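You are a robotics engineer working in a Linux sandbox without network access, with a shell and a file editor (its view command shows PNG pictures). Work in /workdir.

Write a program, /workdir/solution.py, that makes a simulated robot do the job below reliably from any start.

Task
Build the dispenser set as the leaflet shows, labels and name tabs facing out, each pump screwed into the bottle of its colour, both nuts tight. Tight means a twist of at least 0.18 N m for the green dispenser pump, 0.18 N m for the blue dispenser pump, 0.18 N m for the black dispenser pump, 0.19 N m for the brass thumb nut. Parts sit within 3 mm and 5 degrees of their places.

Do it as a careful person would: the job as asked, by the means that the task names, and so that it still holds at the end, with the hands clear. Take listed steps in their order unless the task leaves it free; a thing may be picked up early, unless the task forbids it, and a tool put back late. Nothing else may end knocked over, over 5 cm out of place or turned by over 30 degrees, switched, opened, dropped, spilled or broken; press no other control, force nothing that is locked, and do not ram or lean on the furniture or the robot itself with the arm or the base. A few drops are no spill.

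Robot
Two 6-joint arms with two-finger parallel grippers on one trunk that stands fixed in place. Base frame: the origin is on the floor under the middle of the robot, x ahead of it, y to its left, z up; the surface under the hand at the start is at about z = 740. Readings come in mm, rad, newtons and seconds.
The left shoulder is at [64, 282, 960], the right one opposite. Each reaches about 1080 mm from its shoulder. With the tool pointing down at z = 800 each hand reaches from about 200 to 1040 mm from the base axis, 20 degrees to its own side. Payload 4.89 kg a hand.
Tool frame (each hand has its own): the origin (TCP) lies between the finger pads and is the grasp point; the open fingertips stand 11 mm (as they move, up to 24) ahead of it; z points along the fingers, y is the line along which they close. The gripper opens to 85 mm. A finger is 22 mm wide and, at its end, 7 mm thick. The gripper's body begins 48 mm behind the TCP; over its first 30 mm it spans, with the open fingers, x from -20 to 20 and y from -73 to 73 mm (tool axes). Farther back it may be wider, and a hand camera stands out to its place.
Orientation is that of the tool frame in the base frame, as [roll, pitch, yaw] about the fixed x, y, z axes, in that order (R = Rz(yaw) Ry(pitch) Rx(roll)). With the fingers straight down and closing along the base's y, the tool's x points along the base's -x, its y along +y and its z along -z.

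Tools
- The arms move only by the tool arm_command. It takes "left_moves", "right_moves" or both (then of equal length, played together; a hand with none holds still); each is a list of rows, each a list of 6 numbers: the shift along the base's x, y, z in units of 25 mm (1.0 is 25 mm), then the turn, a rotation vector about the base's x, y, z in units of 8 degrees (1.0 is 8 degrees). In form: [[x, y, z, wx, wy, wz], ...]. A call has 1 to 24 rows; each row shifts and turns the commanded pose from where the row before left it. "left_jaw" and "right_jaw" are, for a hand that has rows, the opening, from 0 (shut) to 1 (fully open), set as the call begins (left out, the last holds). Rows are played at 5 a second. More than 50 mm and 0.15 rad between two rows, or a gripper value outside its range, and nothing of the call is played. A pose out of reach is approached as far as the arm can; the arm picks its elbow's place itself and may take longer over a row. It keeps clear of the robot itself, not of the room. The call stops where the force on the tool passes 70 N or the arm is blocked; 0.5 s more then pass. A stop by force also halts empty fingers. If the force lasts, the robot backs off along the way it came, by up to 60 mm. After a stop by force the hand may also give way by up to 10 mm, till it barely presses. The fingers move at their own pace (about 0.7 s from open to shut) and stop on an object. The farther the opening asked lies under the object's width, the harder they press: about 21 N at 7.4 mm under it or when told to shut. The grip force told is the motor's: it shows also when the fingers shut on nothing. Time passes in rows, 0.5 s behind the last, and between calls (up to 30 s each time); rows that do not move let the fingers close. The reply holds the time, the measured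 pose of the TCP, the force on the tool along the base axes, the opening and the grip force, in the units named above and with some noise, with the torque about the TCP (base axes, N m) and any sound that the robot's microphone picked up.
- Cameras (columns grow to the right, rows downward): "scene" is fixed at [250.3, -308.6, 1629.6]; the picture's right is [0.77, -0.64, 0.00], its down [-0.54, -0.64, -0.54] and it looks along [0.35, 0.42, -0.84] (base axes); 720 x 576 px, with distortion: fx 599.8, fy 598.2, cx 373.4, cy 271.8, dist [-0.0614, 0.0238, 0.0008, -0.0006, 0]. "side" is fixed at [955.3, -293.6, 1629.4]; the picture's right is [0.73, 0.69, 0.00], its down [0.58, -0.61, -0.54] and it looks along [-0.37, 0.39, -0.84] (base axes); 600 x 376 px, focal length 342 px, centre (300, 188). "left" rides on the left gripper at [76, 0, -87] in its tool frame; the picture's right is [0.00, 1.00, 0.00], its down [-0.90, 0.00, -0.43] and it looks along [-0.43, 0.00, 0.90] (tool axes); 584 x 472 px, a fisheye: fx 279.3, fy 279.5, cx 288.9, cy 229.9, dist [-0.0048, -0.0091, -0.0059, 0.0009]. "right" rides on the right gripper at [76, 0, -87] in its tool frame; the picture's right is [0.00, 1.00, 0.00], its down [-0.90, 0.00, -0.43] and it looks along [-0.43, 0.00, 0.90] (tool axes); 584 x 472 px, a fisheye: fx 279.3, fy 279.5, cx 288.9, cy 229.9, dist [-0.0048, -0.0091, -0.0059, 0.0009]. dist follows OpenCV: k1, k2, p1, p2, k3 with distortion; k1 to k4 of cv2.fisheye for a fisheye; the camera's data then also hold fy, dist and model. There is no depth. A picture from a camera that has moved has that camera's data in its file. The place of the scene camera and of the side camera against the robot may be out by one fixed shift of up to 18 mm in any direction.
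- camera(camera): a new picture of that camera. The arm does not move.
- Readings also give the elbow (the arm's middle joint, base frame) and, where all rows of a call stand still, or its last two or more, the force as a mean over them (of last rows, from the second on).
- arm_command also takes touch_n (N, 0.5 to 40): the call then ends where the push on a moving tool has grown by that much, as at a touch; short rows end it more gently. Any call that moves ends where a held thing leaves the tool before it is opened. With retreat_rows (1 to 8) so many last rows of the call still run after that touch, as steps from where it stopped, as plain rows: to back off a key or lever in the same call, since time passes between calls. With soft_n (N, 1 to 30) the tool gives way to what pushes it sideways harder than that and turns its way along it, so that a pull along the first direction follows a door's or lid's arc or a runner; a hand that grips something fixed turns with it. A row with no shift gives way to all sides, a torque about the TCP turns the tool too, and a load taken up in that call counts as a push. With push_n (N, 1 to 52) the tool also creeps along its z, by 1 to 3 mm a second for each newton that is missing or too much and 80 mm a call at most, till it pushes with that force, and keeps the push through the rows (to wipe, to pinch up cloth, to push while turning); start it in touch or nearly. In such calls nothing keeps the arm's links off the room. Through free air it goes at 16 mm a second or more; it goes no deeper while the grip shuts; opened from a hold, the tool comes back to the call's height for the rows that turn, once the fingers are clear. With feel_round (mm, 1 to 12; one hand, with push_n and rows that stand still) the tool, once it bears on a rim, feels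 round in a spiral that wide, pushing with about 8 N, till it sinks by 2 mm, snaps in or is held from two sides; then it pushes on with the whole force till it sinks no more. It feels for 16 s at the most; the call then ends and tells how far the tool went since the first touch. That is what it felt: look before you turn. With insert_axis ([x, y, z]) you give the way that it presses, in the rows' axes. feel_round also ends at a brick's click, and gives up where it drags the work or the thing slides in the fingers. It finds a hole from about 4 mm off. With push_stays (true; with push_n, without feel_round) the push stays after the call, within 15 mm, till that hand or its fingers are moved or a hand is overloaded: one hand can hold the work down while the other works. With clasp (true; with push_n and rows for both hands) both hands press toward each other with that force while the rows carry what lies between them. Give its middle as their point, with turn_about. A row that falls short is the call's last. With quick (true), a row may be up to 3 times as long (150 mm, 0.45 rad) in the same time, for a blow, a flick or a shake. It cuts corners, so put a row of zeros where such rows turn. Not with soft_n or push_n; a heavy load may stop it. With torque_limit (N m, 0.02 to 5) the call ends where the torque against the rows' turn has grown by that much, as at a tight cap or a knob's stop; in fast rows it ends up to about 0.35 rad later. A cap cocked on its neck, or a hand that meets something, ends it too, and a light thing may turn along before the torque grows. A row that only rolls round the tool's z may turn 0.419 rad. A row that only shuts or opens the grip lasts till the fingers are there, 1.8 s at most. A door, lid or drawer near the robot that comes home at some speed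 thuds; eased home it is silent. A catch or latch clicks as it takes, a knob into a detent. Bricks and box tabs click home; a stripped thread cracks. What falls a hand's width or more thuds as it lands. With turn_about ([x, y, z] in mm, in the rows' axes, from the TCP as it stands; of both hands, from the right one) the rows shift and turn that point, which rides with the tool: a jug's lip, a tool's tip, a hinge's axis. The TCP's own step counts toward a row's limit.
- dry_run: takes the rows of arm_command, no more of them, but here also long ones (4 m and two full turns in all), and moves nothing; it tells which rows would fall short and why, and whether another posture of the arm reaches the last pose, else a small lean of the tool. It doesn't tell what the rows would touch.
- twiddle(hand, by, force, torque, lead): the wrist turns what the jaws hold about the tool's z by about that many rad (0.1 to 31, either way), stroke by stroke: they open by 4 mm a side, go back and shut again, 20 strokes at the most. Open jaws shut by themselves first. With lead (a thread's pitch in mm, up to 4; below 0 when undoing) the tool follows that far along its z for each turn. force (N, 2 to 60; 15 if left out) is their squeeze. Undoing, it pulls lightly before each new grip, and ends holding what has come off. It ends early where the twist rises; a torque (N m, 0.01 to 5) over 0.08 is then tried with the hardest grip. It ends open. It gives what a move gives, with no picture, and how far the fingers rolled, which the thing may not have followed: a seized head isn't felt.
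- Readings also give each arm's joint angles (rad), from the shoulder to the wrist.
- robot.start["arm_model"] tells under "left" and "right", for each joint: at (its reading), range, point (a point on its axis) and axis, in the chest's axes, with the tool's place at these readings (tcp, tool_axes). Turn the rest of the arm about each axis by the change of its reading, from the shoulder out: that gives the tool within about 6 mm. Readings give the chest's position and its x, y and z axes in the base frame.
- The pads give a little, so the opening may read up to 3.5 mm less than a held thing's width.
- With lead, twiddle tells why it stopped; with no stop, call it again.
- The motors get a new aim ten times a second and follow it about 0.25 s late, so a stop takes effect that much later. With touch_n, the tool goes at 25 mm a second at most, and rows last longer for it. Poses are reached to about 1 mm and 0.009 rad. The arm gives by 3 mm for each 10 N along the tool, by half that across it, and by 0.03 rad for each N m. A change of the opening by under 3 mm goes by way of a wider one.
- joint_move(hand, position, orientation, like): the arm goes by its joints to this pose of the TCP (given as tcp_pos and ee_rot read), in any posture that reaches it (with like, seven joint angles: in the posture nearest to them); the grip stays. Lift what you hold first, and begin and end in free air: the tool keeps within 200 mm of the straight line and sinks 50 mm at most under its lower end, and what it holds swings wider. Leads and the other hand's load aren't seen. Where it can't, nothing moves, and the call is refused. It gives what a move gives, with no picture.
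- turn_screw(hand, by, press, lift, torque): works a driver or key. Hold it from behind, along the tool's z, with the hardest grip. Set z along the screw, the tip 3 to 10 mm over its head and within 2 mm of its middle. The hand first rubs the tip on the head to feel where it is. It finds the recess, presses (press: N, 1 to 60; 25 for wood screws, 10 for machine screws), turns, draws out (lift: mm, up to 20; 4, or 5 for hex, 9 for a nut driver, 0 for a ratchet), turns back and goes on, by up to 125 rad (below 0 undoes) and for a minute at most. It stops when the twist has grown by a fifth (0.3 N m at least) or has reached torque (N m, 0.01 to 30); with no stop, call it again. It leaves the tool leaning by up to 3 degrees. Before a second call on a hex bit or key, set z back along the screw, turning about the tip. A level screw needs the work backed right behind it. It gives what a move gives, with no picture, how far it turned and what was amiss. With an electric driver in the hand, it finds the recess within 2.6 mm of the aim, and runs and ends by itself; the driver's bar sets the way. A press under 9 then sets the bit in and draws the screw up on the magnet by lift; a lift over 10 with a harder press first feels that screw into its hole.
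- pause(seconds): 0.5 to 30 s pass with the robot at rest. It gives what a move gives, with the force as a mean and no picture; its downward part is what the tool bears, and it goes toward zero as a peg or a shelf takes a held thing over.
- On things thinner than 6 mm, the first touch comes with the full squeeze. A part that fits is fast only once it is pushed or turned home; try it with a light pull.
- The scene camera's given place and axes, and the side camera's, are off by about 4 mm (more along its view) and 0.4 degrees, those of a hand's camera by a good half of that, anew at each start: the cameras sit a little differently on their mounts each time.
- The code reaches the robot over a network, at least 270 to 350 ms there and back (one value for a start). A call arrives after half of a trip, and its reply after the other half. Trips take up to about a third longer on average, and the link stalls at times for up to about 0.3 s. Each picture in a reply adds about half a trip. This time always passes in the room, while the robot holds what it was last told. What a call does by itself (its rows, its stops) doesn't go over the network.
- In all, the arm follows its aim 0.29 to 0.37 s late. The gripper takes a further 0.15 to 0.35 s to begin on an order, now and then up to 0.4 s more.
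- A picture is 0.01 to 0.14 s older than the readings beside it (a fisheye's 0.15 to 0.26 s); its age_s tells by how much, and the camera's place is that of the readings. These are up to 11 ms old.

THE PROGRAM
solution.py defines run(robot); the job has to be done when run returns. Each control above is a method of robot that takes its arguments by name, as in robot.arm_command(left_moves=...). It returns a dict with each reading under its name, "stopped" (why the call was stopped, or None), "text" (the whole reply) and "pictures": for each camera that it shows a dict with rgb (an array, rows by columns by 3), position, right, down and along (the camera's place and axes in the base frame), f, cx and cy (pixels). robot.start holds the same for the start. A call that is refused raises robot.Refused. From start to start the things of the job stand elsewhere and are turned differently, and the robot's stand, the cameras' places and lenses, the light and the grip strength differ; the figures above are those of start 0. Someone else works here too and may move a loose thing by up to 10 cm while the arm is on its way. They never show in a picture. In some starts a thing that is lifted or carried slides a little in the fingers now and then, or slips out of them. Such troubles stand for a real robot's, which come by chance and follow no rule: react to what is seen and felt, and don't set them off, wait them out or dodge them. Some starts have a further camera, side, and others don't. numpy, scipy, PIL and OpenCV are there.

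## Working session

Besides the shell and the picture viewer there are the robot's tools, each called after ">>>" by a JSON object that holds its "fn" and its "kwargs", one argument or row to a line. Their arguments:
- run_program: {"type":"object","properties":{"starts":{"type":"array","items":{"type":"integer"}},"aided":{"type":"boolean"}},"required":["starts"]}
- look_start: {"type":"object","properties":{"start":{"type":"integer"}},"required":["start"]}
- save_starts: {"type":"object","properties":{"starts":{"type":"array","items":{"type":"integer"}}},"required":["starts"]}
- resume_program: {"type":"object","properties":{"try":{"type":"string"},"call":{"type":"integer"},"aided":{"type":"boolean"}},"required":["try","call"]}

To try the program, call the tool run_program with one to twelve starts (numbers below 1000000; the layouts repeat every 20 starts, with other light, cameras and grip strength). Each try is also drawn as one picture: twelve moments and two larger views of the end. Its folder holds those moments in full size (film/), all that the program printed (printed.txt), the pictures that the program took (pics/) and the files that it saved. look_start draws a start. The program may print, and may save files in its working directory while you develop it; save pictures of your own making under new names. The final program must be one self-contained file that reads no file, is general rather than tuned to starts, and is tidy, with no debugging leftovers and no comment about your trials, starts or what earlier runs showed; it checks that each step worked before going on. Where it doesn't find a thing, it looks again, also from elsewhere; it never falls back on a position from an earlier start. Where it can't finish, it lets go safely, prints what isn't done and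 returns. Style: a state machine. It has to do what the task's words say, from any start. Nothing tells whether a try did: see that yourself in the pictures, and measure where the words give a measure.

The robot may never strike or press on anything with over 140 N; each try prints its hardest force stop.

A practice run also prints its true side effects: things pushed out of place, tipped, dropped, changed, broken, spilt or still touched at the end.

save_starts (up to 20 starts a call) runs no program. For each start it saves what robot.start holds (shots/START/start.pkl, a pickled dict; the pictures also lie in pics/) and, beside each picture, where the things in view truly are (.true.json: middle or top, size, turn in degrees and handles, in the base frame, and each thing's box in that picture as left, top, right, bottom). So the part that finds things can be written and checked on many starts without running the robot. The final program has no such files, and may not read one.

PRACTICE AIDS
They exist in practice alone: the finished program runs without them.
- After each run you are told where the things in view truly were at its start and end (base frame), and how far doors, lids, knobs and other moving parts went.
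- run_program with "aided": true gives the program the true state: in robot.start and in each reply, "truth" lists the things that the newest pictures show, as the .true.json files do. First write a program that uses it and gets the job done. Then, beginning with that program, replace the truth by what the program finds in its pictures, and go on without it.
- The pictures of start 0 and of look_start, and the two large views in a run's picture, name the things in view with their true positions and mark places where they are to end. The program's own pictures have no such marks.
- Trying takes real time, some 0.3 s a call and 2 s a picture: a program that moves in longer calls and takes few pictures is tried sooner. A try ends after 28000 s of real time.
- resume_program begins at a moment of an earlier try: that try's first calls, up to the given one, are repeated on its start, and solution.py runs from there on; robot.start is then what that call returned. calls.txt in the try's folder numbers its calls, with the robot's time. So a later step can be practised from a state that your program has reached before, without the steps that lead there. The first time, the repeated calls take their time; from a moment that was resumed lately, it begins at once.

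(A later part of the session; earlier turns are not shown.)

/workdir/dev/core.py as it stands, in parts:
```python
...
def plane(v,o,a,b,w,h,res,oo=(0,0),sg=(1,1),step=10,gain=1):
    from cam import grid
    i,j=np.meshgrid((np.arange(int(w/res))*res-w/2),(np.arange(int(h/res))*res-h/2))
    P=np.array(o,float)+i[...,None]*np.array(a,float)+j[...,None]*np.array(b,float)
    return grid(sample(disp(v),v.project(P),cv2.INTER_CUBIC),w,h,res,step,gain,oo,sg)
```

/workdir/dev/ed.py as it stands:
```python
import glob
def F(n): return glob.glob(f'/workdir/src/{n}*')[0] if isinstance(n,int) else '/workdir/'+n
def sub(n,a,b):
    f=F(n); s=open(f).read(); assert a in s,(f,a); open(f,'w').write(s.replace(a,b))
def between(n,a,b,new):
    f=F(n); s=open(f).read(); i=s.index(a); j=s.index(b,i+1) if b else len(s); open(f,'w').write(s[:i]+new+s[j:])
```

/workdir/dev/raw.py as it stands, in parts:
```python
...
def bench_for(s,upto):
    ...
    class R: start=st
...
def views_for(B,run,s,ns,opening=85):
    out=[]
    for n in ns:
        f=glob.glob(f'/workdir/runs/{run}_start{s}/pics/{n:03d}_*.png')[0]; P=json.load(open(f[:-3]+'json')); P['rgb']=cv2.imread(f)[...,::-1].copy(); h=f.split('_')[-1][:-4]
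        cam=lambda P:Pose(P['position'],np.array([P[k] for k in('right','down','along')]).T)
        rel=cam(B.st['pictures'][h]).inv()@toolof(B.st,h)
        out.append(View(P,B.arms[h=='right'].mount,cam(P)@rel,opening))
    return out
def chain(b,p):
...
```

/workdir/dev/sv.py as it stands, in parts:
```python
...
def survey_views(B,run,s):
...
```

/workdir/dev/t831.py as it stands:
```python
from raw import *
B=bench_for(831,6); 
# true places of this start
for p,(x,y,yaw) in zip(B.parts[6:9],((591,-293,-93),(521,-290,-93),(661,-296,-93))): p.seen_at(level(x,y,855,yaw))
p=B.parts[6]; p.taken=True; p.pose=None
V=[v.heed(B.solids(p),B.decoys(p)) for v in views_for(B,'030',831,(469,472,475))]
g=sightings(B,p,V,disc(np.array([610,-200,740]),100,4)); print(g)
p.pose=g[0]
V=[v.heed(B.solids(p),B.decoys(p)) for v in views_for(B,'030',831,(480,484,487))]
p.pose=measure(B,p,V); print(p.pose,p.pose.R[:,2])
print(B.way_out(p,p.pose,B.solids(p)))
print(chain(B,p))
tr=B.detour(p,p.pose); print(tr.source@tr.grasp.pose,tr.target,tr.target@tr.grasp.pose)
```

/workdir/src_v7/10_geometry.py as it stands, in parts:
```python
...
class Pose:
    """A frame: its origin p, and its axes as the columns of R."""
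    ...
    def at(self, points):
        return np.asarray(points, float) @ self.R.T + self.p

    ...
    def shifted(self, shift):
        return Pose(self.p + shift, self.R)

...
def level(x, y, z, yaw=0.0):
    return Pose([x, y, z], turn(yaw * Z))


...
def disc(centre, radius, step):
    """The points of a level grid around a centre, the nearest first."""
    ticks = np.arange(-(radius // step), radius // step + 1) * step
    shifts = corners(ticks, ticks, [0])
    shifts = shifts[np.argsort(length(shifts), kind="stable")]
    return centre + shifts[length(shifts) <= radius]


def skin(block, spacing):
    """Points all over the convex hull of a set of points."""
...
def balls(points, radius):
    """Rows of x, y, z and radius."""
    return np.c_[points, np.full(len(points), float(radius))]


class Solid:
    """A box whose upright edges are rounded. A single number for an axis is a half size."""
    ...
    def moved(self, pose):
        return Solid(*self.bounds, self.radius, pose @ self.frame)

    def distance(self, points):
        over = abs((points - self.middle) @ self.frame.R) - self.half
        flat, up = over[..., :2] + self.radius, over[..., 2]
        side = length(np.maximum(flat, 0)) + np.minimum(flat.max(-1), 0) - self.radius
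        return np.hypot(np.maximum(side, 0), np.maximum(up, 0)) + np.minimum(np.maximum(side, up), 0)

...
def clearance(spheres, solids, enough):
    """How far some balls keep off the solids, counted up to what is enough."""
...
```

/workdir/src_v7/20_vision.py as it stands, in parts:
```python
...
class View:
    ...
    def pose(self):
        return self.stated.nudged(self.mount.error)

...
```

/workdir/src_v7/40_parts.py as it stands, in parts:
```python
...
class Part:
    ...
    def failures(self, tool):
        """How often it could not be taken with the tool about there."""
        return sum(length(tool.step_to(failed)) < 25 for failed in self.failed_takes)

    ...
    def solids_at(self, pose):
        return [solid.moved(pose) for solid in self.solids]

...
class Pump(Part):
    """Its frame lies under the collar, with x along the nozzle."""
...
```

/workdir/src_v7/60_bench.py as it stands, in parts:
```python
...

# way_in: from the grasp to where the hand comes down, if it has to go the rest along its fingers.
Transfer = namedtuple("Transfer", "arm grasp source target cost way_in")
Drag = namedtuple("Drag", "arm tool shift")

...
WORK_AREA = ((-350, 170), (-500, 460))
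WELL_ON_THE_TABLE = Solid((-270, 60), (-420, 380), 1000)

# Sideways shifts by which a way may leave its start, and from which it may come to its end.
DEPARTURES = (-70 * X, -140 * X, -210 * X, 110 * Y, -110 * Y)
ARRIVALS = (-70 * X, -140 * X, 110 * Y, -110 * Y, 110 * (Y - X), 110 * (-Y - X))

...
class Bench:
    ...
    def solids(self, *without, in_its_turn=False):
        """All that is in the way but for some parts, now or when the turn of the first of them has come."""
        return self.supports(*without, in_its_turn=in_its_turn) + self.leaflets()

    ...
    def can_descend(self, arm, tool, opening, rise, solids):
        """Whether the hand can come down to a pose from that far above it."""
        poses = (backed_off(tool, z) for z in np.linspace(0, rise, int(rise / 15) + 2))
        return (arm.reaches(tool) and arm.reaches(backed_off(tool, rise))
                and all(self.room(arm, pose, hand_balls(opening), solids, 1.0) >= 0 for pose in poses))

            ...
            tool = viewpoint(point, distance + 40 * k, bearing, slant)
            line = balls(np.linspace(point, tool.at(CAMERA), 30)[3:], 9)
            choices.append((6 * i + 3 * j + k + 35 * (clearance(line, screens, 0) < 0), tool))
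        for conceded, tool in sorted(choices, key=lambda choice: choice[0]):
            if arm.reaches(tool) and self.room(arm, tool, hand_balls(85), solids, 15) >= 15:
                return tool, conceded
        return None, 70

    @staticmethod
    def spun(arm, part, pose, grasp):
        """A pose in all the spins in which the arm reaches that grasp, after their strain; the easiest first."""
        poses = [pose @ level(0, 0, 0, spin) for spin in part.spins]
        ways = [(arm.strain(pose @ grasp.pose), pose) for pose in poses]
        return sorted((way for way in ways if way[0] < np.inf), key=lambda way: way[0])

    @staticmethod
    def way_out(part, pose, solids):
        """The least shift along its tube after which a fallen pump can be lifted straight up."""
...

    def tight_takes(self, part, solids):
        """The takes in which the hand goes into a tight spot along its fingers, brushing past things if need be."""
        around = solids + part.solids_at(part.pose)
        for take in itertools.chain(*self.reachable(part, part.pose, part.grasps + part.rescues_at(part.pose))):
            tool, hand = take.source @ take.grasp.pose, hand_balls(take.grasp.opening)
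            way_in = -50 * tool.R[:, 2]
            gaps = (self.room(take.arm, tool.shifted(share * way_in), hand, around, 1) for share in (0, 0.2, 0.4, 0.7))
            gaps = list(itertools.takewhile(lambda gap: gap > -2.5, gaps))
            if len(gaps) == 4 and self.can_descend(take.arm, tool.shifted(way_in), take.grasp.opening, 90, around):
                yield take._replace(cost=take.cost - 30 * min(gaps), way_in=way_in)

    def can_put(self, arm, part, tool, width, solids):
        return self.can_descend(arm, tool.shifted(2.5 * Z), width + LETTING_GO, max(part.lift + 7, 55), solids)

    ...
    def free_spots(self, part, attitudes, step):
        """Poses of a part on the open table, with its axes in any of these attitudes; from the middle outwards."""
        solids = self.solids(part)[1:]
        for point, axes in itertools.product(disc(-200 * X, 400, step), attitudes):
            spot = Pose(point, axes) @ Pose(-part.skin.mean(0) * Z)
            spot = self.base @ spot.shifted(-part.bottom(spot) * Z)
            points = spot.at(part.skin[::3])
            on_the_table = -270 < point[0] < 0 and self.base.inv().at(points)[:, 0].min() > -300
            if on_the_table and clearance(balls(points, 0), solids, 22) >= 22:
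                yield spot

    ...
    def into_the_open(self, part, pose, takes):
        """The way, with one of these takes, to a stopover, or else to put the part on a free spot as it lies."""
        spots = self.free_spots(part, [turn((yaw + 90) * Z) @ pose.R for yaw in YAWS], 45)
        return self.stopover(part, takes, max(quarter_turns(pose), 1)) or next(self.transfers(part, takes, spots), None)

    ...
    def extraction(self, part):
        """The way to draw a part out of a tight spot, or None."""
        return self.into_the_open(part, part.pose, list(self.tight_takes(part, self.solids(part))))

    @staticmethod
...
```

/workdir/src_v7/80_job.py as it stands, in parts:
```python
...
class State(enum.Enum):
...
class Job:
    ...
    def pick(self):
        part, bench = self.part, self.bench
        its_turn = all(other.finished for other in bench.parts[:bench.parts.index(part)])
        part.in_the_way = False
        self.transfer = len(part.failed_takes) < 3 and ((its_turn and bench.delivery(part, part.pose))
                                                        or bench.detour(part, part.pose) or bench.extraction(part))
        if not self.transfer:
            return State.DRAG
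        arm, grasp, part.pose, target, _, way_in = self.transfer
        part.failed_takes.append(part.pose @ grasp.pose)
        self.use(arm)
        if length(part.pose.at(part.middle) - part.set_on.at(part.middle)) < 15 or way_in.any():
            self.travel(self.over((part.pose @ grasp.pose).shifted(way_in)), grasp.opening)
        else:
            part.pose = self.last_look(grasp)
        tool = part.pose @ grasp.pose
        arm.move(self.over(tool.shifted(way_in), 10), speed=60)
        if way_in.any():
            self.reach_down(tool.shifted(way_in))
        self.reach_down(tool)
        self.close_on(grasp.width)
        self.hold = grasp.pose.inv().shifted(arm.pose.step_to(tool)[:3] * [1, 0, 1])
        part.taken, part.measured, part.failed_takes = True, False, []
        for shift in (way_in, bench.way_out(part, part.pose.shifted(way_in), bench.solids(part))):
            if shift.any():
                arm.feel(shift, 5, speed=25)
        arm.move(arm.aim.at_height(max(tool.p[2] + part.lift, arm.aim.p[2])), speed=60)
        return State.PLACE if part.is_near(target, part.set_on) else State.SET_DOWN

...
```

View /workdir/v/a.png

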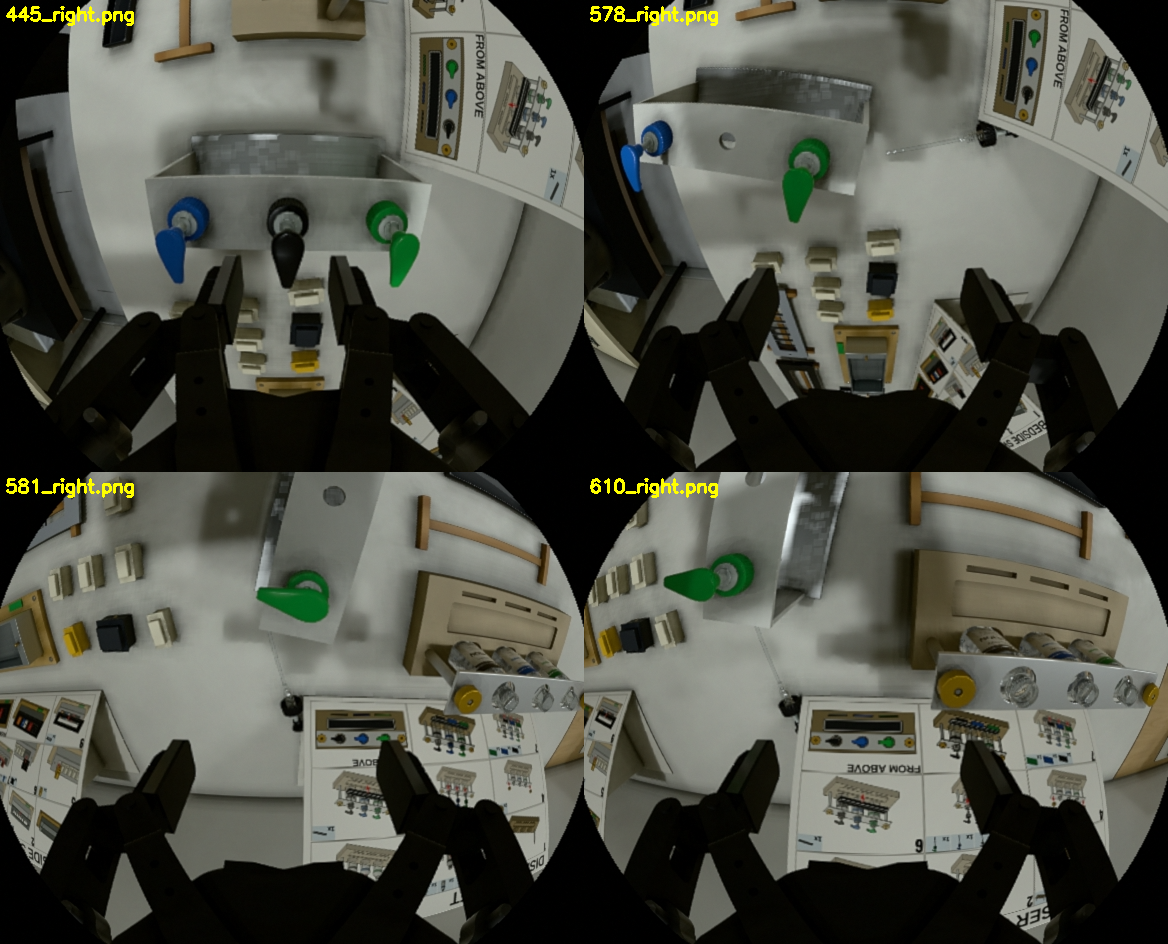

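```bash
cd /workdir/dev && export OMP_NUM_THREADS=1 OPENBLAS_NUM_THREADS=1; cat > e1.py <<'E'
from ed import *
sub(60,'''# way_in: from the grasp to where the hand comes down, if it has to go the rest along its fingers.
Transfer = namedtuple("Transfer", "arm grasp source target cost way_in")
''','''STAY = np.zeros(3)

# way_in: from the grasp to where the hand comes down, if it has to go the rest along its fingers.
# way_out: on from there to where the part can be lifted straight up.
Transfer = namedtuple("Transfer", "arm grasp source cost target way_in way_out", defaults=(None, STAY, STAY))
''')
sub(60,'''WELL_ON_THE_TABLE = Solid((-270, 60), (-420, 380), 1000)
''','''WELL_ON_THE_TABLE = Solid((-270, 60), (-420, 380), 1000)

# In the frame of the middle pump: the top and the ends of their rack, with what lies just beyond.
RACK_WALLS = (Solid(33, 106, (-8, 20)), Solid(33, (-125, -97), (-120, 0)), Solid(33, (97, 125), (-120, 0)))
''')
between(60,'''    @staticmethod
    def way_out(''','''    def tight_takes(''','''    def hollowed(self, solids):
        """The solids, with the rack as its bare walls: it is open at the sides."""
        holes = [part.stored_at for part in self.parts if isinstance(part, Pump) and part.stored_at]
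        if not holes:
            return solids
        rack = Pose(np.mean([hole.p for hole in holes], 0), holes[0].R)
        others = [solid for solid in solids if not np.array_equal(solid.bounds, Pump.stand[0].bounds)]
        return others + [wall.moved(rack) for wall in RACK_WALLS]

    def ways_out(self, part, pose, solids):
        """Some shifts after which a part can be lifted straight up. A fallen pump's tube may reach under something,
        and is best drawn out lengthwise."""
        def swept(shifts):
            return balls((points + shifts[:, None]).reshape(-1, 3), 0)

        def frees(shift):
            return clearance(swept(shift + np.outer(np.arange(20, 130, 5), Z)), solids, 3) >= 3

        points = pose.at(part.skin[::2])
        if not isinstance(part, Pump) or pose.tilt < 3 or frees(STAY):
            return [STAY]
        draws = sorted(range(-120 * (pose.tilt > 80), 141, 20), key=abs)
        shifts = [np.maximum(draw * pose.R[:, 2], [-np.inf, -np.inf, 0.15 * abs(draw)]) for draw in draws]
        if pose.tilt > 60:
            shifts += [shift + rise * Z for shift in disc(STAY, 140, 20) for rise in (15, 45, 75)]
        untouched = [solid for solid in self.hollowed(solids) if solid.distance(points).min() > -3]
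        ways = (shift for shift in filter(frees, shifts)
                if clearance(swept(np.linspace(0, shift, 24)), untouched, 0) > -4)
        return list(itertools.islice(ways, 20)) or [STAY]

    def reachable(self, part, pose, grasps):
        """For each grasp and arm, the takes of a part from a pose that are within reach. They have no target yet."""
        for grasp, arm in itertools.product(grasps, self.arms):
            yield [Transfer(arm, grasp, source, grasp.cost + strain + 20 * part.failures(source @ grasp.pose))
                   for strain, source in self.spun(arm, part, pose, grasp)]

    def takes(self, part, pose, grasps, solids):
        """The takes in which the hand comes down on a part from above."""
        around, ways_out = solids + part.solids_at(pose), self.ways_out(part, pose, solids)

        def with_ways_out(take):
            arm, grasp, tool = take.arm, take.grasp, take.source @ take.grasp.pose
            if self.can_descend(arm, tool, grasp.opening, part.lift + 40, around):
                for rank, way in enumerate(ways_out):
                    stations = [tool.shifted(share * way) for share in (1, 0.5) if way.any()]
                    if all(self.can_put(arm, part, station, grasp.width, solids) for station in stations):
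                        yield take._replace(cost=take.cost + 3 * rank, way_out=way)

        for takes in self.reachable(part, pose, grasps):
            yield from itertools.islice(itertools.chain.from_iterable(map(with_ways_out, takes)), 1)

''')
sub(60,'''        return self.into_the_open(part, part.pose, list(self.tight_takes(part, self.solids(part))))
''','''        solids = self.solids(part)
        way = self.into_the_open(part, part.pose, list(self.tight_takes(part, solids)))
        return way and way._replace(way_out=self.ways_out(part, part.pose.shifted(way.way_in), solids)[0])
''')
sub(80,'arm, grasp, part.pose, target, _, way_in = self.transfer','arm, grasp, part.pose, _, target, way_in, way_out = self.transfer')
sub(80,'for shift in (way_in, bench.way_out(part, part.pose.shifted(way_in), bench.solids(part))):','for shift in (way_in, way_out):')
E
python3 e1.py; cat core.py; sed -i 's/print(B.way_out(p,p.pose,B.solids(p)))/t=time.time(); print(np.round(B.ways_out(p,p.pose,B.solids(p))).tolist(),time.time()-t)/; s/print(tr.source@tr.grasp.pose,/print(tr.way_out,tr.source@tr.grasp.pose,/' t831.py; python3 t831.py
```

```text
import glob,pickle,sys,time
for _f in sorted(glob.glob('/workdir/src/*.py')): exec(compile(open(_f).read(),_f,'exec'))
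from vw import load,mont
np.set_printoptions(precision=2,suppress=True,linewidth=160)
def toolof(r,h): return Pose(r[h+'_tcp_pos'],Rotation.from_euler('xyz',r[h+'_ee_rot']).as_matrix())
def mkview(P,M): 
    h=P['cam']; v=View(P,M[h],toolof(P['read'],h),P['read'][h+'_width']); v.P=P; return v
def disp(v): return np.clip(v.rgb*190,0,255).astype(np.uint8)
def draw(v,items=(),fits=(),box=None,s=2):
    im=disp(v); im[v.sight==0]=im[v.sight==0]//2+np.array([40,0,40],np.uint8)
    x0,y0=0,0
    if box is not None:
        c=v.project(np.array(box[0],float)); w=box[1]; x0,y0=int(c[0]-w),int(c[1]-w)
        im=cv2.warpAffine(im,np.float32([[1,0,-x0],[0,1,-y0]]),(2*w,2*w))
    im=cv2.resize(im,None,fx=s,fy=s,interpolation=cv2.INTER_CUBIC)
    def pt(p,c):
        for u in p: cv2.circle(im,tuple(int(round(a)) for a in (u-[x0,y0]+.5)*s-.5),1 if s>1 else 0,c,-1)
    for e,pose in items:
        pt(v.project(pose.at(e.point[e.showing(pose.inv().at(v.pose.p))])),(255,0,0))
    for f in fits:
        for m in f.matches:
            if m.view is v: pt(m.target,(0,255,255))
    return im
def plane(v,o,a,b,w,h,res,oo=(0,0),sg=(1,1),step=10,gain=1):
    from cam import grid
    i,j=np.meshgrid((np.arange(int(w/res))*res-w/2),(np.arange(int(h/res))*res-h/2))
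    P=np.array(o,float)+i[...,None]*np.array(a,float)+j[...,None]*np.array(b,float)
    return grid(sample(disp(v),v.project(P),cv2.INTER_CUBIC),w,h,res,step,gain,oo,sg)
[[610.9, -226.3, 751.0] yaw 151.2 tilt 90.0, [627.4, -180.1, 744.6] yaw 157.3 tilt 90.0]
[610.7, -225.5, 750.6] yaw 150.9 tilt 90.0 [0.49 0.87 0.  ]
[[60.0, 60.0, 75.0], [-40.0, 80.0, 75.0], [-60.0, 80.0, 75.0], [80.0, 60.0, 75.0], [-80.0, 80.0, 75.0], [80.0, 80.0, 75.0], [100.0, 60.0, 45.0], [100.0, 60.0, 75.0], [100.0, 80.0, 75.0], [120.0, 60.0, 75.0]] 1.1553640365600586
 rw16c81l36>t90l14 rw28c48l45>t0l45 OK 33s
[-40.  80.  75.] [598.4, -209.0, 776.4] yaw 150.9 tilt 144.0 [406.4, -180.0, 754.0] yaw -90.0 tilt 90.0 [397.9, -187.9, 784.9] yaw -90.0 tilt 165.7
```

```bash
cd /workdir && cat >> dev/hooks.py <<'E'
class Lost(Plain):
    """Goes on from a plain run, just after part UPTO fell near NEAR."""
    NEAR=None
    def survey(s):
        super().survey(); p=s.part; p.seated=False; p.pose=None; p.last_seen=np.array(s.NEAR,float); return State.CHOOSE
E
dev/build dev "import hooks; logged.HOOK=P=hooks.Lost; P.RUN,P.START,P.UPTO,P.NEAR='030',831,6,(650,-198,740)"
```

```text
(no output)
```

>>> {"fn": "resume_program", "kwargs": {
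  "try": "030_start831",
  "call": 414,
  "aided": true
}}

```text
start 831: the program ran to its end; ended at 2481 s after 545 calls; force stops 0; side effects: none; picture: runs/031_start831/film.png
truly, at the start (base frame, mm): body wash bottle middle [537.0, 282.0, 804.0], turned -114.0 degrees; green name tab middle [393.0, 186.0, 759.0], turned -81.0 degrees; conditioner bottle middle [740.0, 316.0, 804.0], turned -67.0 degrees; blue name tab middle [432.0, 192.0, 759.0], turned -81.0 degrees; lotion bottle middle [572.0, 201.0, 804.0], turned 176.0 degrees; black name tab middle [353.0, 180.0, 759.0], turned -81.0 degrees; locking bar middle [485.0, -42.0, 756.0], turned -90.0 degrees; drip trough middle [409.0, -9.0, 748.0], turned -94.0 degrees; green dispenser pump middle [661.0, -296.0, 811.0], turned -93.0 degrees; blue dispenser pump middle [521.0, -290.0, 811.0], turned -93.0 degrees; black dispenser pump middle [591.0, -293.0, 811.0], turned -93.0 degrees; brass thumb nut middle [423.0, -218.0, 747.0], turned 37.0 degrees; brass thumb nut middle [366.0, -186.0, 747.0], turned -159.0 degrees; black dispenser pump head middle [591.0, -298.0, 896.0], slid to -0.0 (shut 0.0, open 11.0); blue dispenser pump head middle [521.0, -295.0, 896.0], slid to -0.0 (shut 0.0, open 11.0); green dispenser pump head middle [661.0, -301.0, 896.0], slid to -0.0 (shut 0.0, open 11.0)
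truly, at the end (base frame, mm): body wash bottle middle [635.0, 73.0, 810.0], turned -91.0 degrees; green name tab middle [393.0, 186.0, 759.0], turned -81.0 degrees; conditioner bottle middle [636.0, 1.0, 810.0], turned -90.0 degrees; blue name tab middle [433.0, 191.0, 759.0], turned -81.0 degrees; lotion bottle middle [636.0, -72.0, 810.0], turned -92.0 degrees; black name tab middle [353.0, 180.0, 759.0], turned -81.0 degrees; locking bar middle [636.0, 1.0, 856.0], turned -90.0 degrees; drip trough middle [409.0, -9.0, 748.0], turned -94.0 degrees; green dispenser pump middle [628.0, -259.0, 811.0], turned -97.0 degrees; blue dispenser pump middle [486.0, -265.0, 811.0], turned -81.0 degrees; black dispenser pump middle [602.0, -272.0, 759.0], turned 62.0 degrees; brass thumb nut middle [635.0, 128.0, 865.0], turned 27.0 degrees; brass thumb nut middle [635.0, -128.0, 865.0], turned -169.0 degrees; grid frame middle [415.0, -655.0, 754.0], turned -90.0 degrees; clutch motor middle [460.0, 585.0, 750.0], turned -84.0 degrees; frame rest middle [415.0, -655.0, 746.0], turned -90.0 degrees
truly, parts that move: black dispenser pump head slides from 0 (shut) to 11 (open) mm: -0 at the start, -0 to -0 on the way, -0 at the end; blue dispenser pump head slides from 0 (shut) to 11 (open) mm: -0 at the start, -0 to -0 on the way, -0 at the end; green dispenser pump head slides from 0 (shut) to 11 (open) mm: -0 at the start, -0 to -0 on the way, -0 at the end
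#58 SET_DOWN: the black pump can't be set down here
#116 SET_DOWN: the black pump can't be set down here
#196 SET_DOWN: the black pump can't be set down here
#428 FIND: the black pump is nowhere to be seen
#543 FIND: the black pump is nowhere to be seen
Not done: black pump, blue pump, green pump, drip trough, black name tab, blue name tab, green name tab.
calls 545 real 1138 cpu 337
```

```bash
cd /workdir; cat dev/lg dev/rng; ls runs/031_start831; dev/rng 031 831 24 64 | cut -c1-230
```

```text
#!/bin/bash
d=/workdir/runs/$1_start$2; [ -d $d ] || d=$(ls -d /workdir/runs/$1* | head -1)
cat $d/log.txt | grep -v "pump head" | sed -E "s/the force on the tool changed by.*//; s/  */ /g; s/stopped in row ([0-9]+) \([a-z ]*\):/STOP\1/; s/dispenser //; s/ None$//; s/'//g; s/, /,/g; s/\.0([],])/\1/g; s/\[-?[23]\.[0-9]*,-?0[.0-9]*,/[/; s/(left|right)_jaw/jaw/; s/; the commanded.*//; s/push_n: [0-9]*,feel_round: [0-9.]*,insert_axis: .0,0,-1./FEEL/; s/the (left|right) tool went since the first touch/went/"
#!/bin/bash
/workdir/dev/lg $1 $2 | awk -v a=$3 -v b=$4 '{n=substr($1,2)+0} n>=a && n<=b' | sed -E 's/arm //; s/ T \[[^]]*\]//; s/the torque grew.*//; s/BELIEF //; s/ yaw / /g; s/ tilt / t/g; s/ g ([0-9]+)\.[0-9]/ g\1/' | grep -v -E "STATE CHOOSE" | cut -c1-${5:-150}
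calls.txt
film
film.png
log.txt
meta.pkl
pics
printed.txt
solution.py
states.pkl
#24 l 22 {jaw: 1.0} [644.3,-177,955] [1.925] w 85.1 g0 F [-0.6,-0.7,-0.2] 
#26 shot 8 left FIND black pump
#27 l 13 {jaw: 1.0} [626.5,-198.3,956.9] [3.14] w 85.1 g0 F [0,-0.3,-0.2] 
#29 shot 9 left FIND black pump
#30 l 13 {jaw: 1.0} [658.7,-170.9,956.8] [-1.922] w 85.1 g0 F [-0.5,0.6,-0.1] 
#32 shot 10 left FIND black pump
#32 guess q 0.31 0.32 n 192 black pump [612,-224.2,753.1] 153.0 t90.0 | TRUE ([591,-263,844] 152.0 t0,90)
#33 l 24 {jaw: 1.0} [615.4,-222,956.5] [1.572] w 85.1 g0 F [0,0.8,-0.6] 
#34 l 5 {jaw: 1.0} [615.5,-221.9,862] [1.574] w 85.1 g0 F [-0.2,1.2,-0.4] 
#36 shot 11 left FIND black pump
#37 l 1 [614.9,-222.6,898.8] [1.574] w 85.1 g0 F [-0.5,-0.5,-0.3] 
#38 l 14 {jaw: 1.0} [603.3,-217.6,898.2] [-3.14] w 85.1 g0 F [1,0.5,-0.8] 
#40 shot 12 left FIND black pump
#41 l 16 {jaw: 1.0} [614.6,-182.5,855.7] [-1.574] w 85.1 g0 F [-1.1,0.2,0.6] 
#43 shot 13 left FIND black pump
#43 measure q 0.05 0.06 n 185 black pump [611.7,-224.2,755.1] 152.8 t90.0 | TRUE ([591,-263,844] 152.0 t0,90)
#43 STATE PICK black pump 1091.4 59 12
#44 l 24 [432.4,433.9,1077.8] [-2.813] w 85.1 g0 F [-0.2,0.3,-0.7] 
#45 l 5 [379.2,601.1,1081.9] [3.14] w 85.1 g0 F [-0.9,0.2,0.5] 
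#46 r 22 {jaw: 0.28} [600.6,-208.8,810.6] [2.667] w 24.0 g0 F [0.4,0.2,-0.3] 
#48 shot 14 right PICK black pump
#48 over q 0.72 0.72 n 76 black pump [610.4,-223.4,755.1] 150.1 t90.0 | TRUE ([591,-263,844] 152.0 t0,90)
#49 r 2 [599.1,-206.4,798] [2.618] w 24.0 g0 F [-0.6,0.1,-0.3] 
#50 r 4 {touch_n: 4} [597.9,-206.6,780.1] [2.618] w 24.0 g0 F [-0.6,-0.1,0.1] 
#51 r 3 [600.1,-207,781] [2.618] w 24.0 g0 F [0,-0.5,0.1] 
#51 TRANSFER right w 16.5 tool [598.9,-208,780.9] 152.8 t144.0 to [406.4,-179.5,753.6] -90.0 t90.0 tool [397.9,-186.9,784.5] -90.0 t166.4
#52 r 3 {jaw: 0.0} [600.1,-207,781.1] [2.618] w 15.2 g40 F [0.05,-0.13,0.2] 
#53 r 24 {touch_n: 5} [586.3,-180.7,806] [2.618] w 15.2 g40 F [-0.8,-1.4,0.4] STOP10 
#54 r 11 [585.3,-179.8,911.4] [2.621] w 15.2 g40 F [-0.7,0.6,-5.6] 
#54 STATE SET_DOWN black pump 1140.0 97 27
#55 r 20 [399.6,-185.5,914.8] [-1.567] w 15.2 g40 F [0.8,0.4,0] 
#57 shot 15 right SET_DOWN black pump
#57 held q 0.36 0.36 n 58 black pump [407,-178.9,883.9] -89.8 t90.2 | TRUE ([449,-177,958] -89.0 t0,81)
#57 HOLDFIT [ 9.83 -1.32 0.24 0.23 1.44 28.55] EXP [407,-178.9,883.9] -89.8 t90.2
#58 r 24 {touch_n: 4} [400.1,-185.5,817.5] [-1.567] w 15.2 g41 F [-0.6,1.1,-1] STOP22 
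#58 SETBACK the black pump cant be set down here
#58 STATE RECOVER black pump 1155.4 116 29
#59 r 3 {jaw: 0.0} [399.9,-185.4,817.7] [-1.569] w 15.2 g40 F [0.15,-0.01,-0.22] 
#60 r 13 [399.8,-185.1,917.1] [-1.569] w 15.2 g40 F [0.3,0.2,-0.7] 
#60 STATE SET_DOWN black pump 1160.7 157 66
#61 r 21 [534.2,218.7,918] [-1.569] w 14.7 g40 F [0.4,0.4,-1.2] 
#63 shot 16 right SET_DOWN black pump
#63 held q 0.41 0.41 n 54 black pump [541.5,225.3,887.2] -89.9 t89.9 | TRUE ([585,226,973] -89.0 t0,88)
#63 HOLDFIT [-0.92 -4.08 0.22 0.04 0.81 27.5 ] EXP [541.5,225.3,887.2] -89.9 t89.9
#64 r 24 {touch_n: 4} [533.5,218.7,799.8] [-1.569] w 14.7 g40 F [0,-0.7,-0.9] 
```

```bash
cd /workdir && dev/rng 031 831 64 200 170 | grep -v -E "shot|jaw: 1.0" | head -70; cat dev/sh.py; grep -n "^#53" runs/031_start831/log.txt
```

```text
#64 r 24 {touch_n: 4} [533.5,218.7,799.8] [-1.569] w 14.7 g40 F [0,-0.7,-0.9] 
#65 r 5 {touch_n: 4} [534,219,788.4] [-1.569] w 14.7 g41 F [0.2,0.7,0.1] STOP5 
#66 r 3 {jaw: 0.24} [534,218.9,788.4] [-1.569] w 21.4 g0 F [-0.05,-0.15,0.18] 
#67 r 2 [533.6,218.3,816.4] [-1.569] w 21.4 g0 F [-0.9,0.1,-0.2] 
#67 STATE FIND black pump 1209.3 204 68
#67 guess q 0.41 0.41 n 54 black pump [541.3,225.6,757.5] -89.9 t89.9 | TRUE ([585,224,847] -90.0 t0,90)
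#68 r 2 [533.3,218,865.3] [-1.569] w 21.4 g0 F [-0.2,1,-0.6] 
#78 measure q 0.06 0.05 n 118 black pump [540.7,224.7,755.8] -89.6 t90.0 | TRUE ([585,224,847] -90.0 t0,90)
#78 STATE PICK black pump 1232.5 221 72
#79 r 19 {jaw: 0.48} [516.9,225,809.1] [0.003] w 41.3 g0 F [0.3,0.4,0.3] 
#81 over q 0.78 0.78 n 73 black pump [540,223.7,755.8] -89.4 t90.0 | TRUE ([585,224,847] -90.0 t0,90)
#82 r 2 [516.2,224.1,796.6] [0.011] w 41.3 g0 F [0.7,0.3,0] 
#83 r 6 {touch_n: 4} [517.1,223.4,771.1] [0.009] w 41.3 g0 F [-0.6,-0.5,0.1] 
#83 TRANSFER right w 28 tool [516.9,224.5,770.6] 0.4 t135.0 to [591,-293,854.6] -33.0 t0.0 tool [593.4,-278.3,878.4] 80.8 t135.0
#84 r 3 {jaw: 0.0} [517.1,223.4,771] [0.009] w 29.0 g41 F [0.09,0.13,-0.06] 
#85 r 14 [517.2,223.7,902.8] [0.011] w 29.0 g41 F [-0.4,-0.7,-0.1] 
#85 STATE SET_DOWN black pump 1259.7 239 78
#86 r 24 [505.3,86.1,902.1] [-1.705] w 28.6 g41 F [0.1,0.2,0.3] 
#87 r 24 [485.9,-147.1,902.8] [1.661] w 28.6 g40 F [-0.4,1,-0.4] 
#88 r 21 [593.7,-276.8,1010.3] [1.408] w 28.6 g40 F [0.5,0.6,-1.2] 
#90 held q 0.49 0.39 n 44 black pump [590,-291.8,986.1] -33.1 t0.1 | TRUE ([591,-292,986] -19.0 t0,0)
#90 HOLDFIT [ 0.89 -1.05 -1.16 25.71 11.48 0.08] EXP [590,-291.8,986.1] -33.1 t0.1
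#91 r 3 [594.8,-276.2,995.1] [1.408] w 28.6 g40 F [0.6,0.1,-0.2] 
#92 r 24 {touch_n: 3.5} [595.2,-277.1,988.2] [1.408] w 28.6 g40 F [0.3,-0.9,1.6] STOP4 
#93 r 2 [589.4,-277.9,996] [1.409] w 28.6 g41 F [-0.1,0.3,-1] 
#94 r 24 {touch_n: 3.5} [588.8,-277.7,988.2] [1.407] w 28.6 g40 F [0.6,-0.6,2.5] STOP4 
#95 r 2 [594.7,-283.6,995.8] [1.409] w 28.6 g40 F [0,-1.5,-0.2] 
#96 r 24 {touch_n: 3.5} [595.1,-283.6,988.2] [1.407] w 28.6 g40 F [0.5,-0.1,1.1] STOP4 
#97 r 2 [594.5,-272.5,996] [1.421] w 28.6 g40 F [0.6,0.2,0] 
#98 r 24 {touch_n: 3.5} [594.1,-272.1,988.2] [1.421] w 28.6 g41 F [-0.9,0.4,1.9] STOP4 
#99 r 2 [599.8,-278.6,995.2] [1.409] w 28.6 g41 F [0.4,0,0.2] 
#100 r 24 {touch_n: 3.5} [599.5,-278.5,988.1] [1.409] w 28.6 g40 F [-0.2,-0.1,1.8] STOP4 
#101 r 3 [589.3,-283.6,995.2] [1.411] w 28.6 g40 F [0.1,0.1,-0.5] 
#102 r 24 {touch_n: 3.5} [589.9,-282.6,988] [1.409] w 28.6 g41 F [-0.5,-0.5,2.6] STOP4 
#103 r 2 [588.6,-272.2,995.8] [1.41] w 28.6 g41 F [0.5,-0.1,-0.3] 
#104 r 24 {touch_n: 3.5} [589.2,-273,988.4] [1.408] w 28.6 g40 F [0.6,0.4,1.9] STOP4 
#105 r 3 [599.3,-283.8,994.6] [1.414] w 28.6 g40 F [0.8,0.8,-0.5] 
#106 r 24 {touch_n: 3.5} [599.1,-283,988.2] [1.414] w 28.6 g41 F [-0.5,-0.9,1.7] STOP4 
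#107 r 2 [601.2,-272.4,994.2] [1.41] w 28.6 g40 F [-1.4,-0.3,-0.7] 
#108 r 24 {touch_n: 3.5} [601.1,-273,988] [1.408] w 28.6 g40 F [-0.2,0.2,1.3] STOP4 
#109 r 3 [581.6,-276.7,995.8] [1.417] w 28.6 g40 F [0,-0.4,0.4] 
#110 r 24 {touch_n: 3.5} [583.3,-276.6,988.2] [1.419] w 28.6 g41 F [-0.2,0.1,1.4] STOP4 
#111 r 3 [595.4,-291.2,995.4] [1.41] w 28.6 g40 F [-0.1,-0.7,-0.8] 
#112 r 24 {touch_n: 3.5} [594.8,-283.5,924.2] [1.41] w 28.6 g40 F [0.2,-0.4,0.3] STOP17 
#113 r 10 [593.7,-265,996.7] [1.41] w 28.6 g40 F [-0.5,0.1,0.1] 
#114 r 24 {touch_n: 3.5} [593.7,-266,988.3] [1.412] w 28.6 g41 F [-0.8,-0.2,0.8] STOP4 
#115 r 3 [607.6,-277.8,994.8] [1.41] w 28.6 g40 F [0.6,0.6,-0.5] 
#116 r 24 {touch_n: 3.5} [606.2,-278,988.3] [1.41] w 28.6 g41 F [-0.6,-0.4,1.2] STOP4 
#116 SETBACK the black pump cant be set down here
#116 STATE RECOVER black pump 1328.9 310 83
#117 r 3 {jaw: 0.0} [606.2,-278,988.3] [1.41] w 28.6 g41 F [0.12,0.09,0.59] 
#118 r 3 [606.1,-278.1,1010.9] [1.41] w 28.6 g40 F [0.2,0,0.1] 
#118 STATE SET_DOWN black pump 1332.1 313 84
#119 r 22 [484.1,104.4,1003.1] [1.402] w 28.6 g40 F [-0.1,0.1,-1] 
#121 held q 0.50 0.40 n 43 black pump [480.5,89.3,979] -33.4 t0.2 | TRUE ([481,88,978] -20.0 t0,1)
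#121 HOLDFIT [ 0.46 2.51 0.12 29.8 13.72 0.3 ] EXP [480.5,89.3,979] -33.4 t0.2
#122 r 24 {touch_n: 4} [484.3,104.8,885.8] [1.402] w 28.6 g40 F [0.6,1.5,0] 
#123 r 5 {touch_n: 4} [484.5,104.9,872.2] [1.402] w 28.6 g40 F [0.5,0.6,1.1] STOP5 
#124 r 3 {jaw: 0.41} [484.5,104.9,872.3] [1.402] w 34.5 g0 F [-0.01,0.06,0.37] 
#125 r 6 [484.6,105,935.1] [1.402] w 34.5 g0 F [-0.4,0.7,0.2] 
#125 STATE FIND black pump 1354.5 335 86
#125 guess q 0.50 0.40 n 43 black pump [480.9,89.8,848.1] -33.4 t0.2 | TRUE ([400,303,847] 79.0 t0,90)
#126 r 1 [484.8,103.4,964.2] [1.402] w 34.5 g0 F [0.5,-0.7,-0.7] 
#135 measure q 0.07 0.07 n 136 black pump None | TRUE ([400,303,847] 79.0 t0,90)
#145 guess q 0.33 0.33 n 164 black pump [442,291.8,757.8] -100.3 t90.0 | TRUE ([400,303,847] 79.0 t0,90)
#155 measure q 0.05 0.03 n 104 black pump [442.6,294.7,755] 78.8 t90.0 | TRUE ([400,303,847] 79.0 t0,90)
#155 STATE PICK black pump 1419.8 376 95
#156 r 24 [397.5,-387.5,1079.4] [-2.766] w 85.1 g0 F [-0.5,-0.1,0.2] 
#157 r 6 [381.3,-600.1,1080.6] [3.142] w 85.1 g0 F [0.4,0.1,-0.7] 
#158 l 19 {jaw: 0.48} [466.7,292.5,807.5] [2.948] w 41.5 g0 F [0.3,0.2,0.1] 
"""sh.py cols scale RUN:START:CALL[:name:halfwidth] ... : the last shot by that call"""
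from ds import *
ims=[];L=[];D={}
for a in sys.argv[3:]:
    r,s,n,*x=a.split(':'); d=D.get((r,s)) or D.setdefault((r,s),DS(f'{r}_start{s}'))
    v=d.view([i for i,P in enumerate(d.S) if P['n']<=int(n)][-1])
    if x:
        t=[t for t in v.P['truth'] if x[0].replace('_',' ') in t['name'] and 'head' not in t['name']]; c=min((np.array(t['centre']) for t in t),key=lambda c:length(c-v.pose.at(200*Z))) if t else v.pose.at(200*Z)
        im=cv2.resize(draw(v,box=(c,int(x[1])),s=1),(int(float(sys.argv[2])),)*2,interpolation=cv2.INTER_CUBIC)
    else: im=draw(v,s=1); im=cv2.resize(im,None,fx=float(sys.argv[2])/472,fy=float(sys.argv[2])/472)
    ims.append(im); L.append(f'{s}:{v.P["n"]}')
mont(ims,int(sys.argv[1]),labels=L)
47:#53    arm r 24 {'touch_n': 5} [586.3, -180.7, 806.0] [3.14, 0.632, 2.618] w 15.2 g 40.7 F [-0.8, -1.4, 0.4] T [-0.02, 0.0, -0.06] stopped in row 10 (right hand): the force on the tool changed by as much as was asked; the commanded pose now lies on the row's line, as far along as  
505:#531   shot 115 left FIND black pump
506:#532    arm l 13 {'left_jaw': 1.0} [628.5, 269.6, 956.0] [-3.14, 0.124, -1.921] w 85.4 g 0.0 F [-0.1, 0.1, 0.9] T [0.02, -0.06, 0.0]  
507:#534   shot 116 left FIND black pump
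508:#535    arm l 22 {'left_jaw': 1.0} [427.5, 302.2, 956.1] [3.138, 0.121, 1.922] w 85.4 g 0.2 F [0.2, 0.0, -0.4] T [0.01, 0.02, -0.01]  
509:#537   shot 117 left FIND black pump
510:#538    arm l 13 {'left_jaw': 1.0} [412.9, 280.4, 956.9] [-3.142, 0.12, 3.141] w 85.4 g 0.0 F [0.1, -1.3, -0.8] T [-0.01, -0.03, -0.01]  
```

```bash
cd /workdir/dev && export OMP_NUM_THREADS=1 OPENBLAS_NUM_THREADS=1; cat > t2.py <<'E'
from sv import *
T=bench_for(831,6); views,fit,ns=survey_views(T,'030',831); print(ns,fit.pose)
R=level(591,-293,855,-92.5)
ims=[plane(v,R.p,R.R[:,1],R.R[:,0],260,110,.25) for v in views_for(T,'030',831,(445,475,472))]
R=level(484.5,-264,855,-103.5)
ims+=[plane(v,R.p,R.R[:,1],R.R[:,0],260,110,.25) for v in views_for(T,'030',831,(578,))]
cv2.imwrite('/workdir/v/a.png',np.vstack(ims)[...,::-1])
E
python3 t2.py
```

```text
[9, 13, 17, 22, 49, 53, 58, 62] [635.1, 0.4, 739.6] yaw -0.0 tilt 0.0
```

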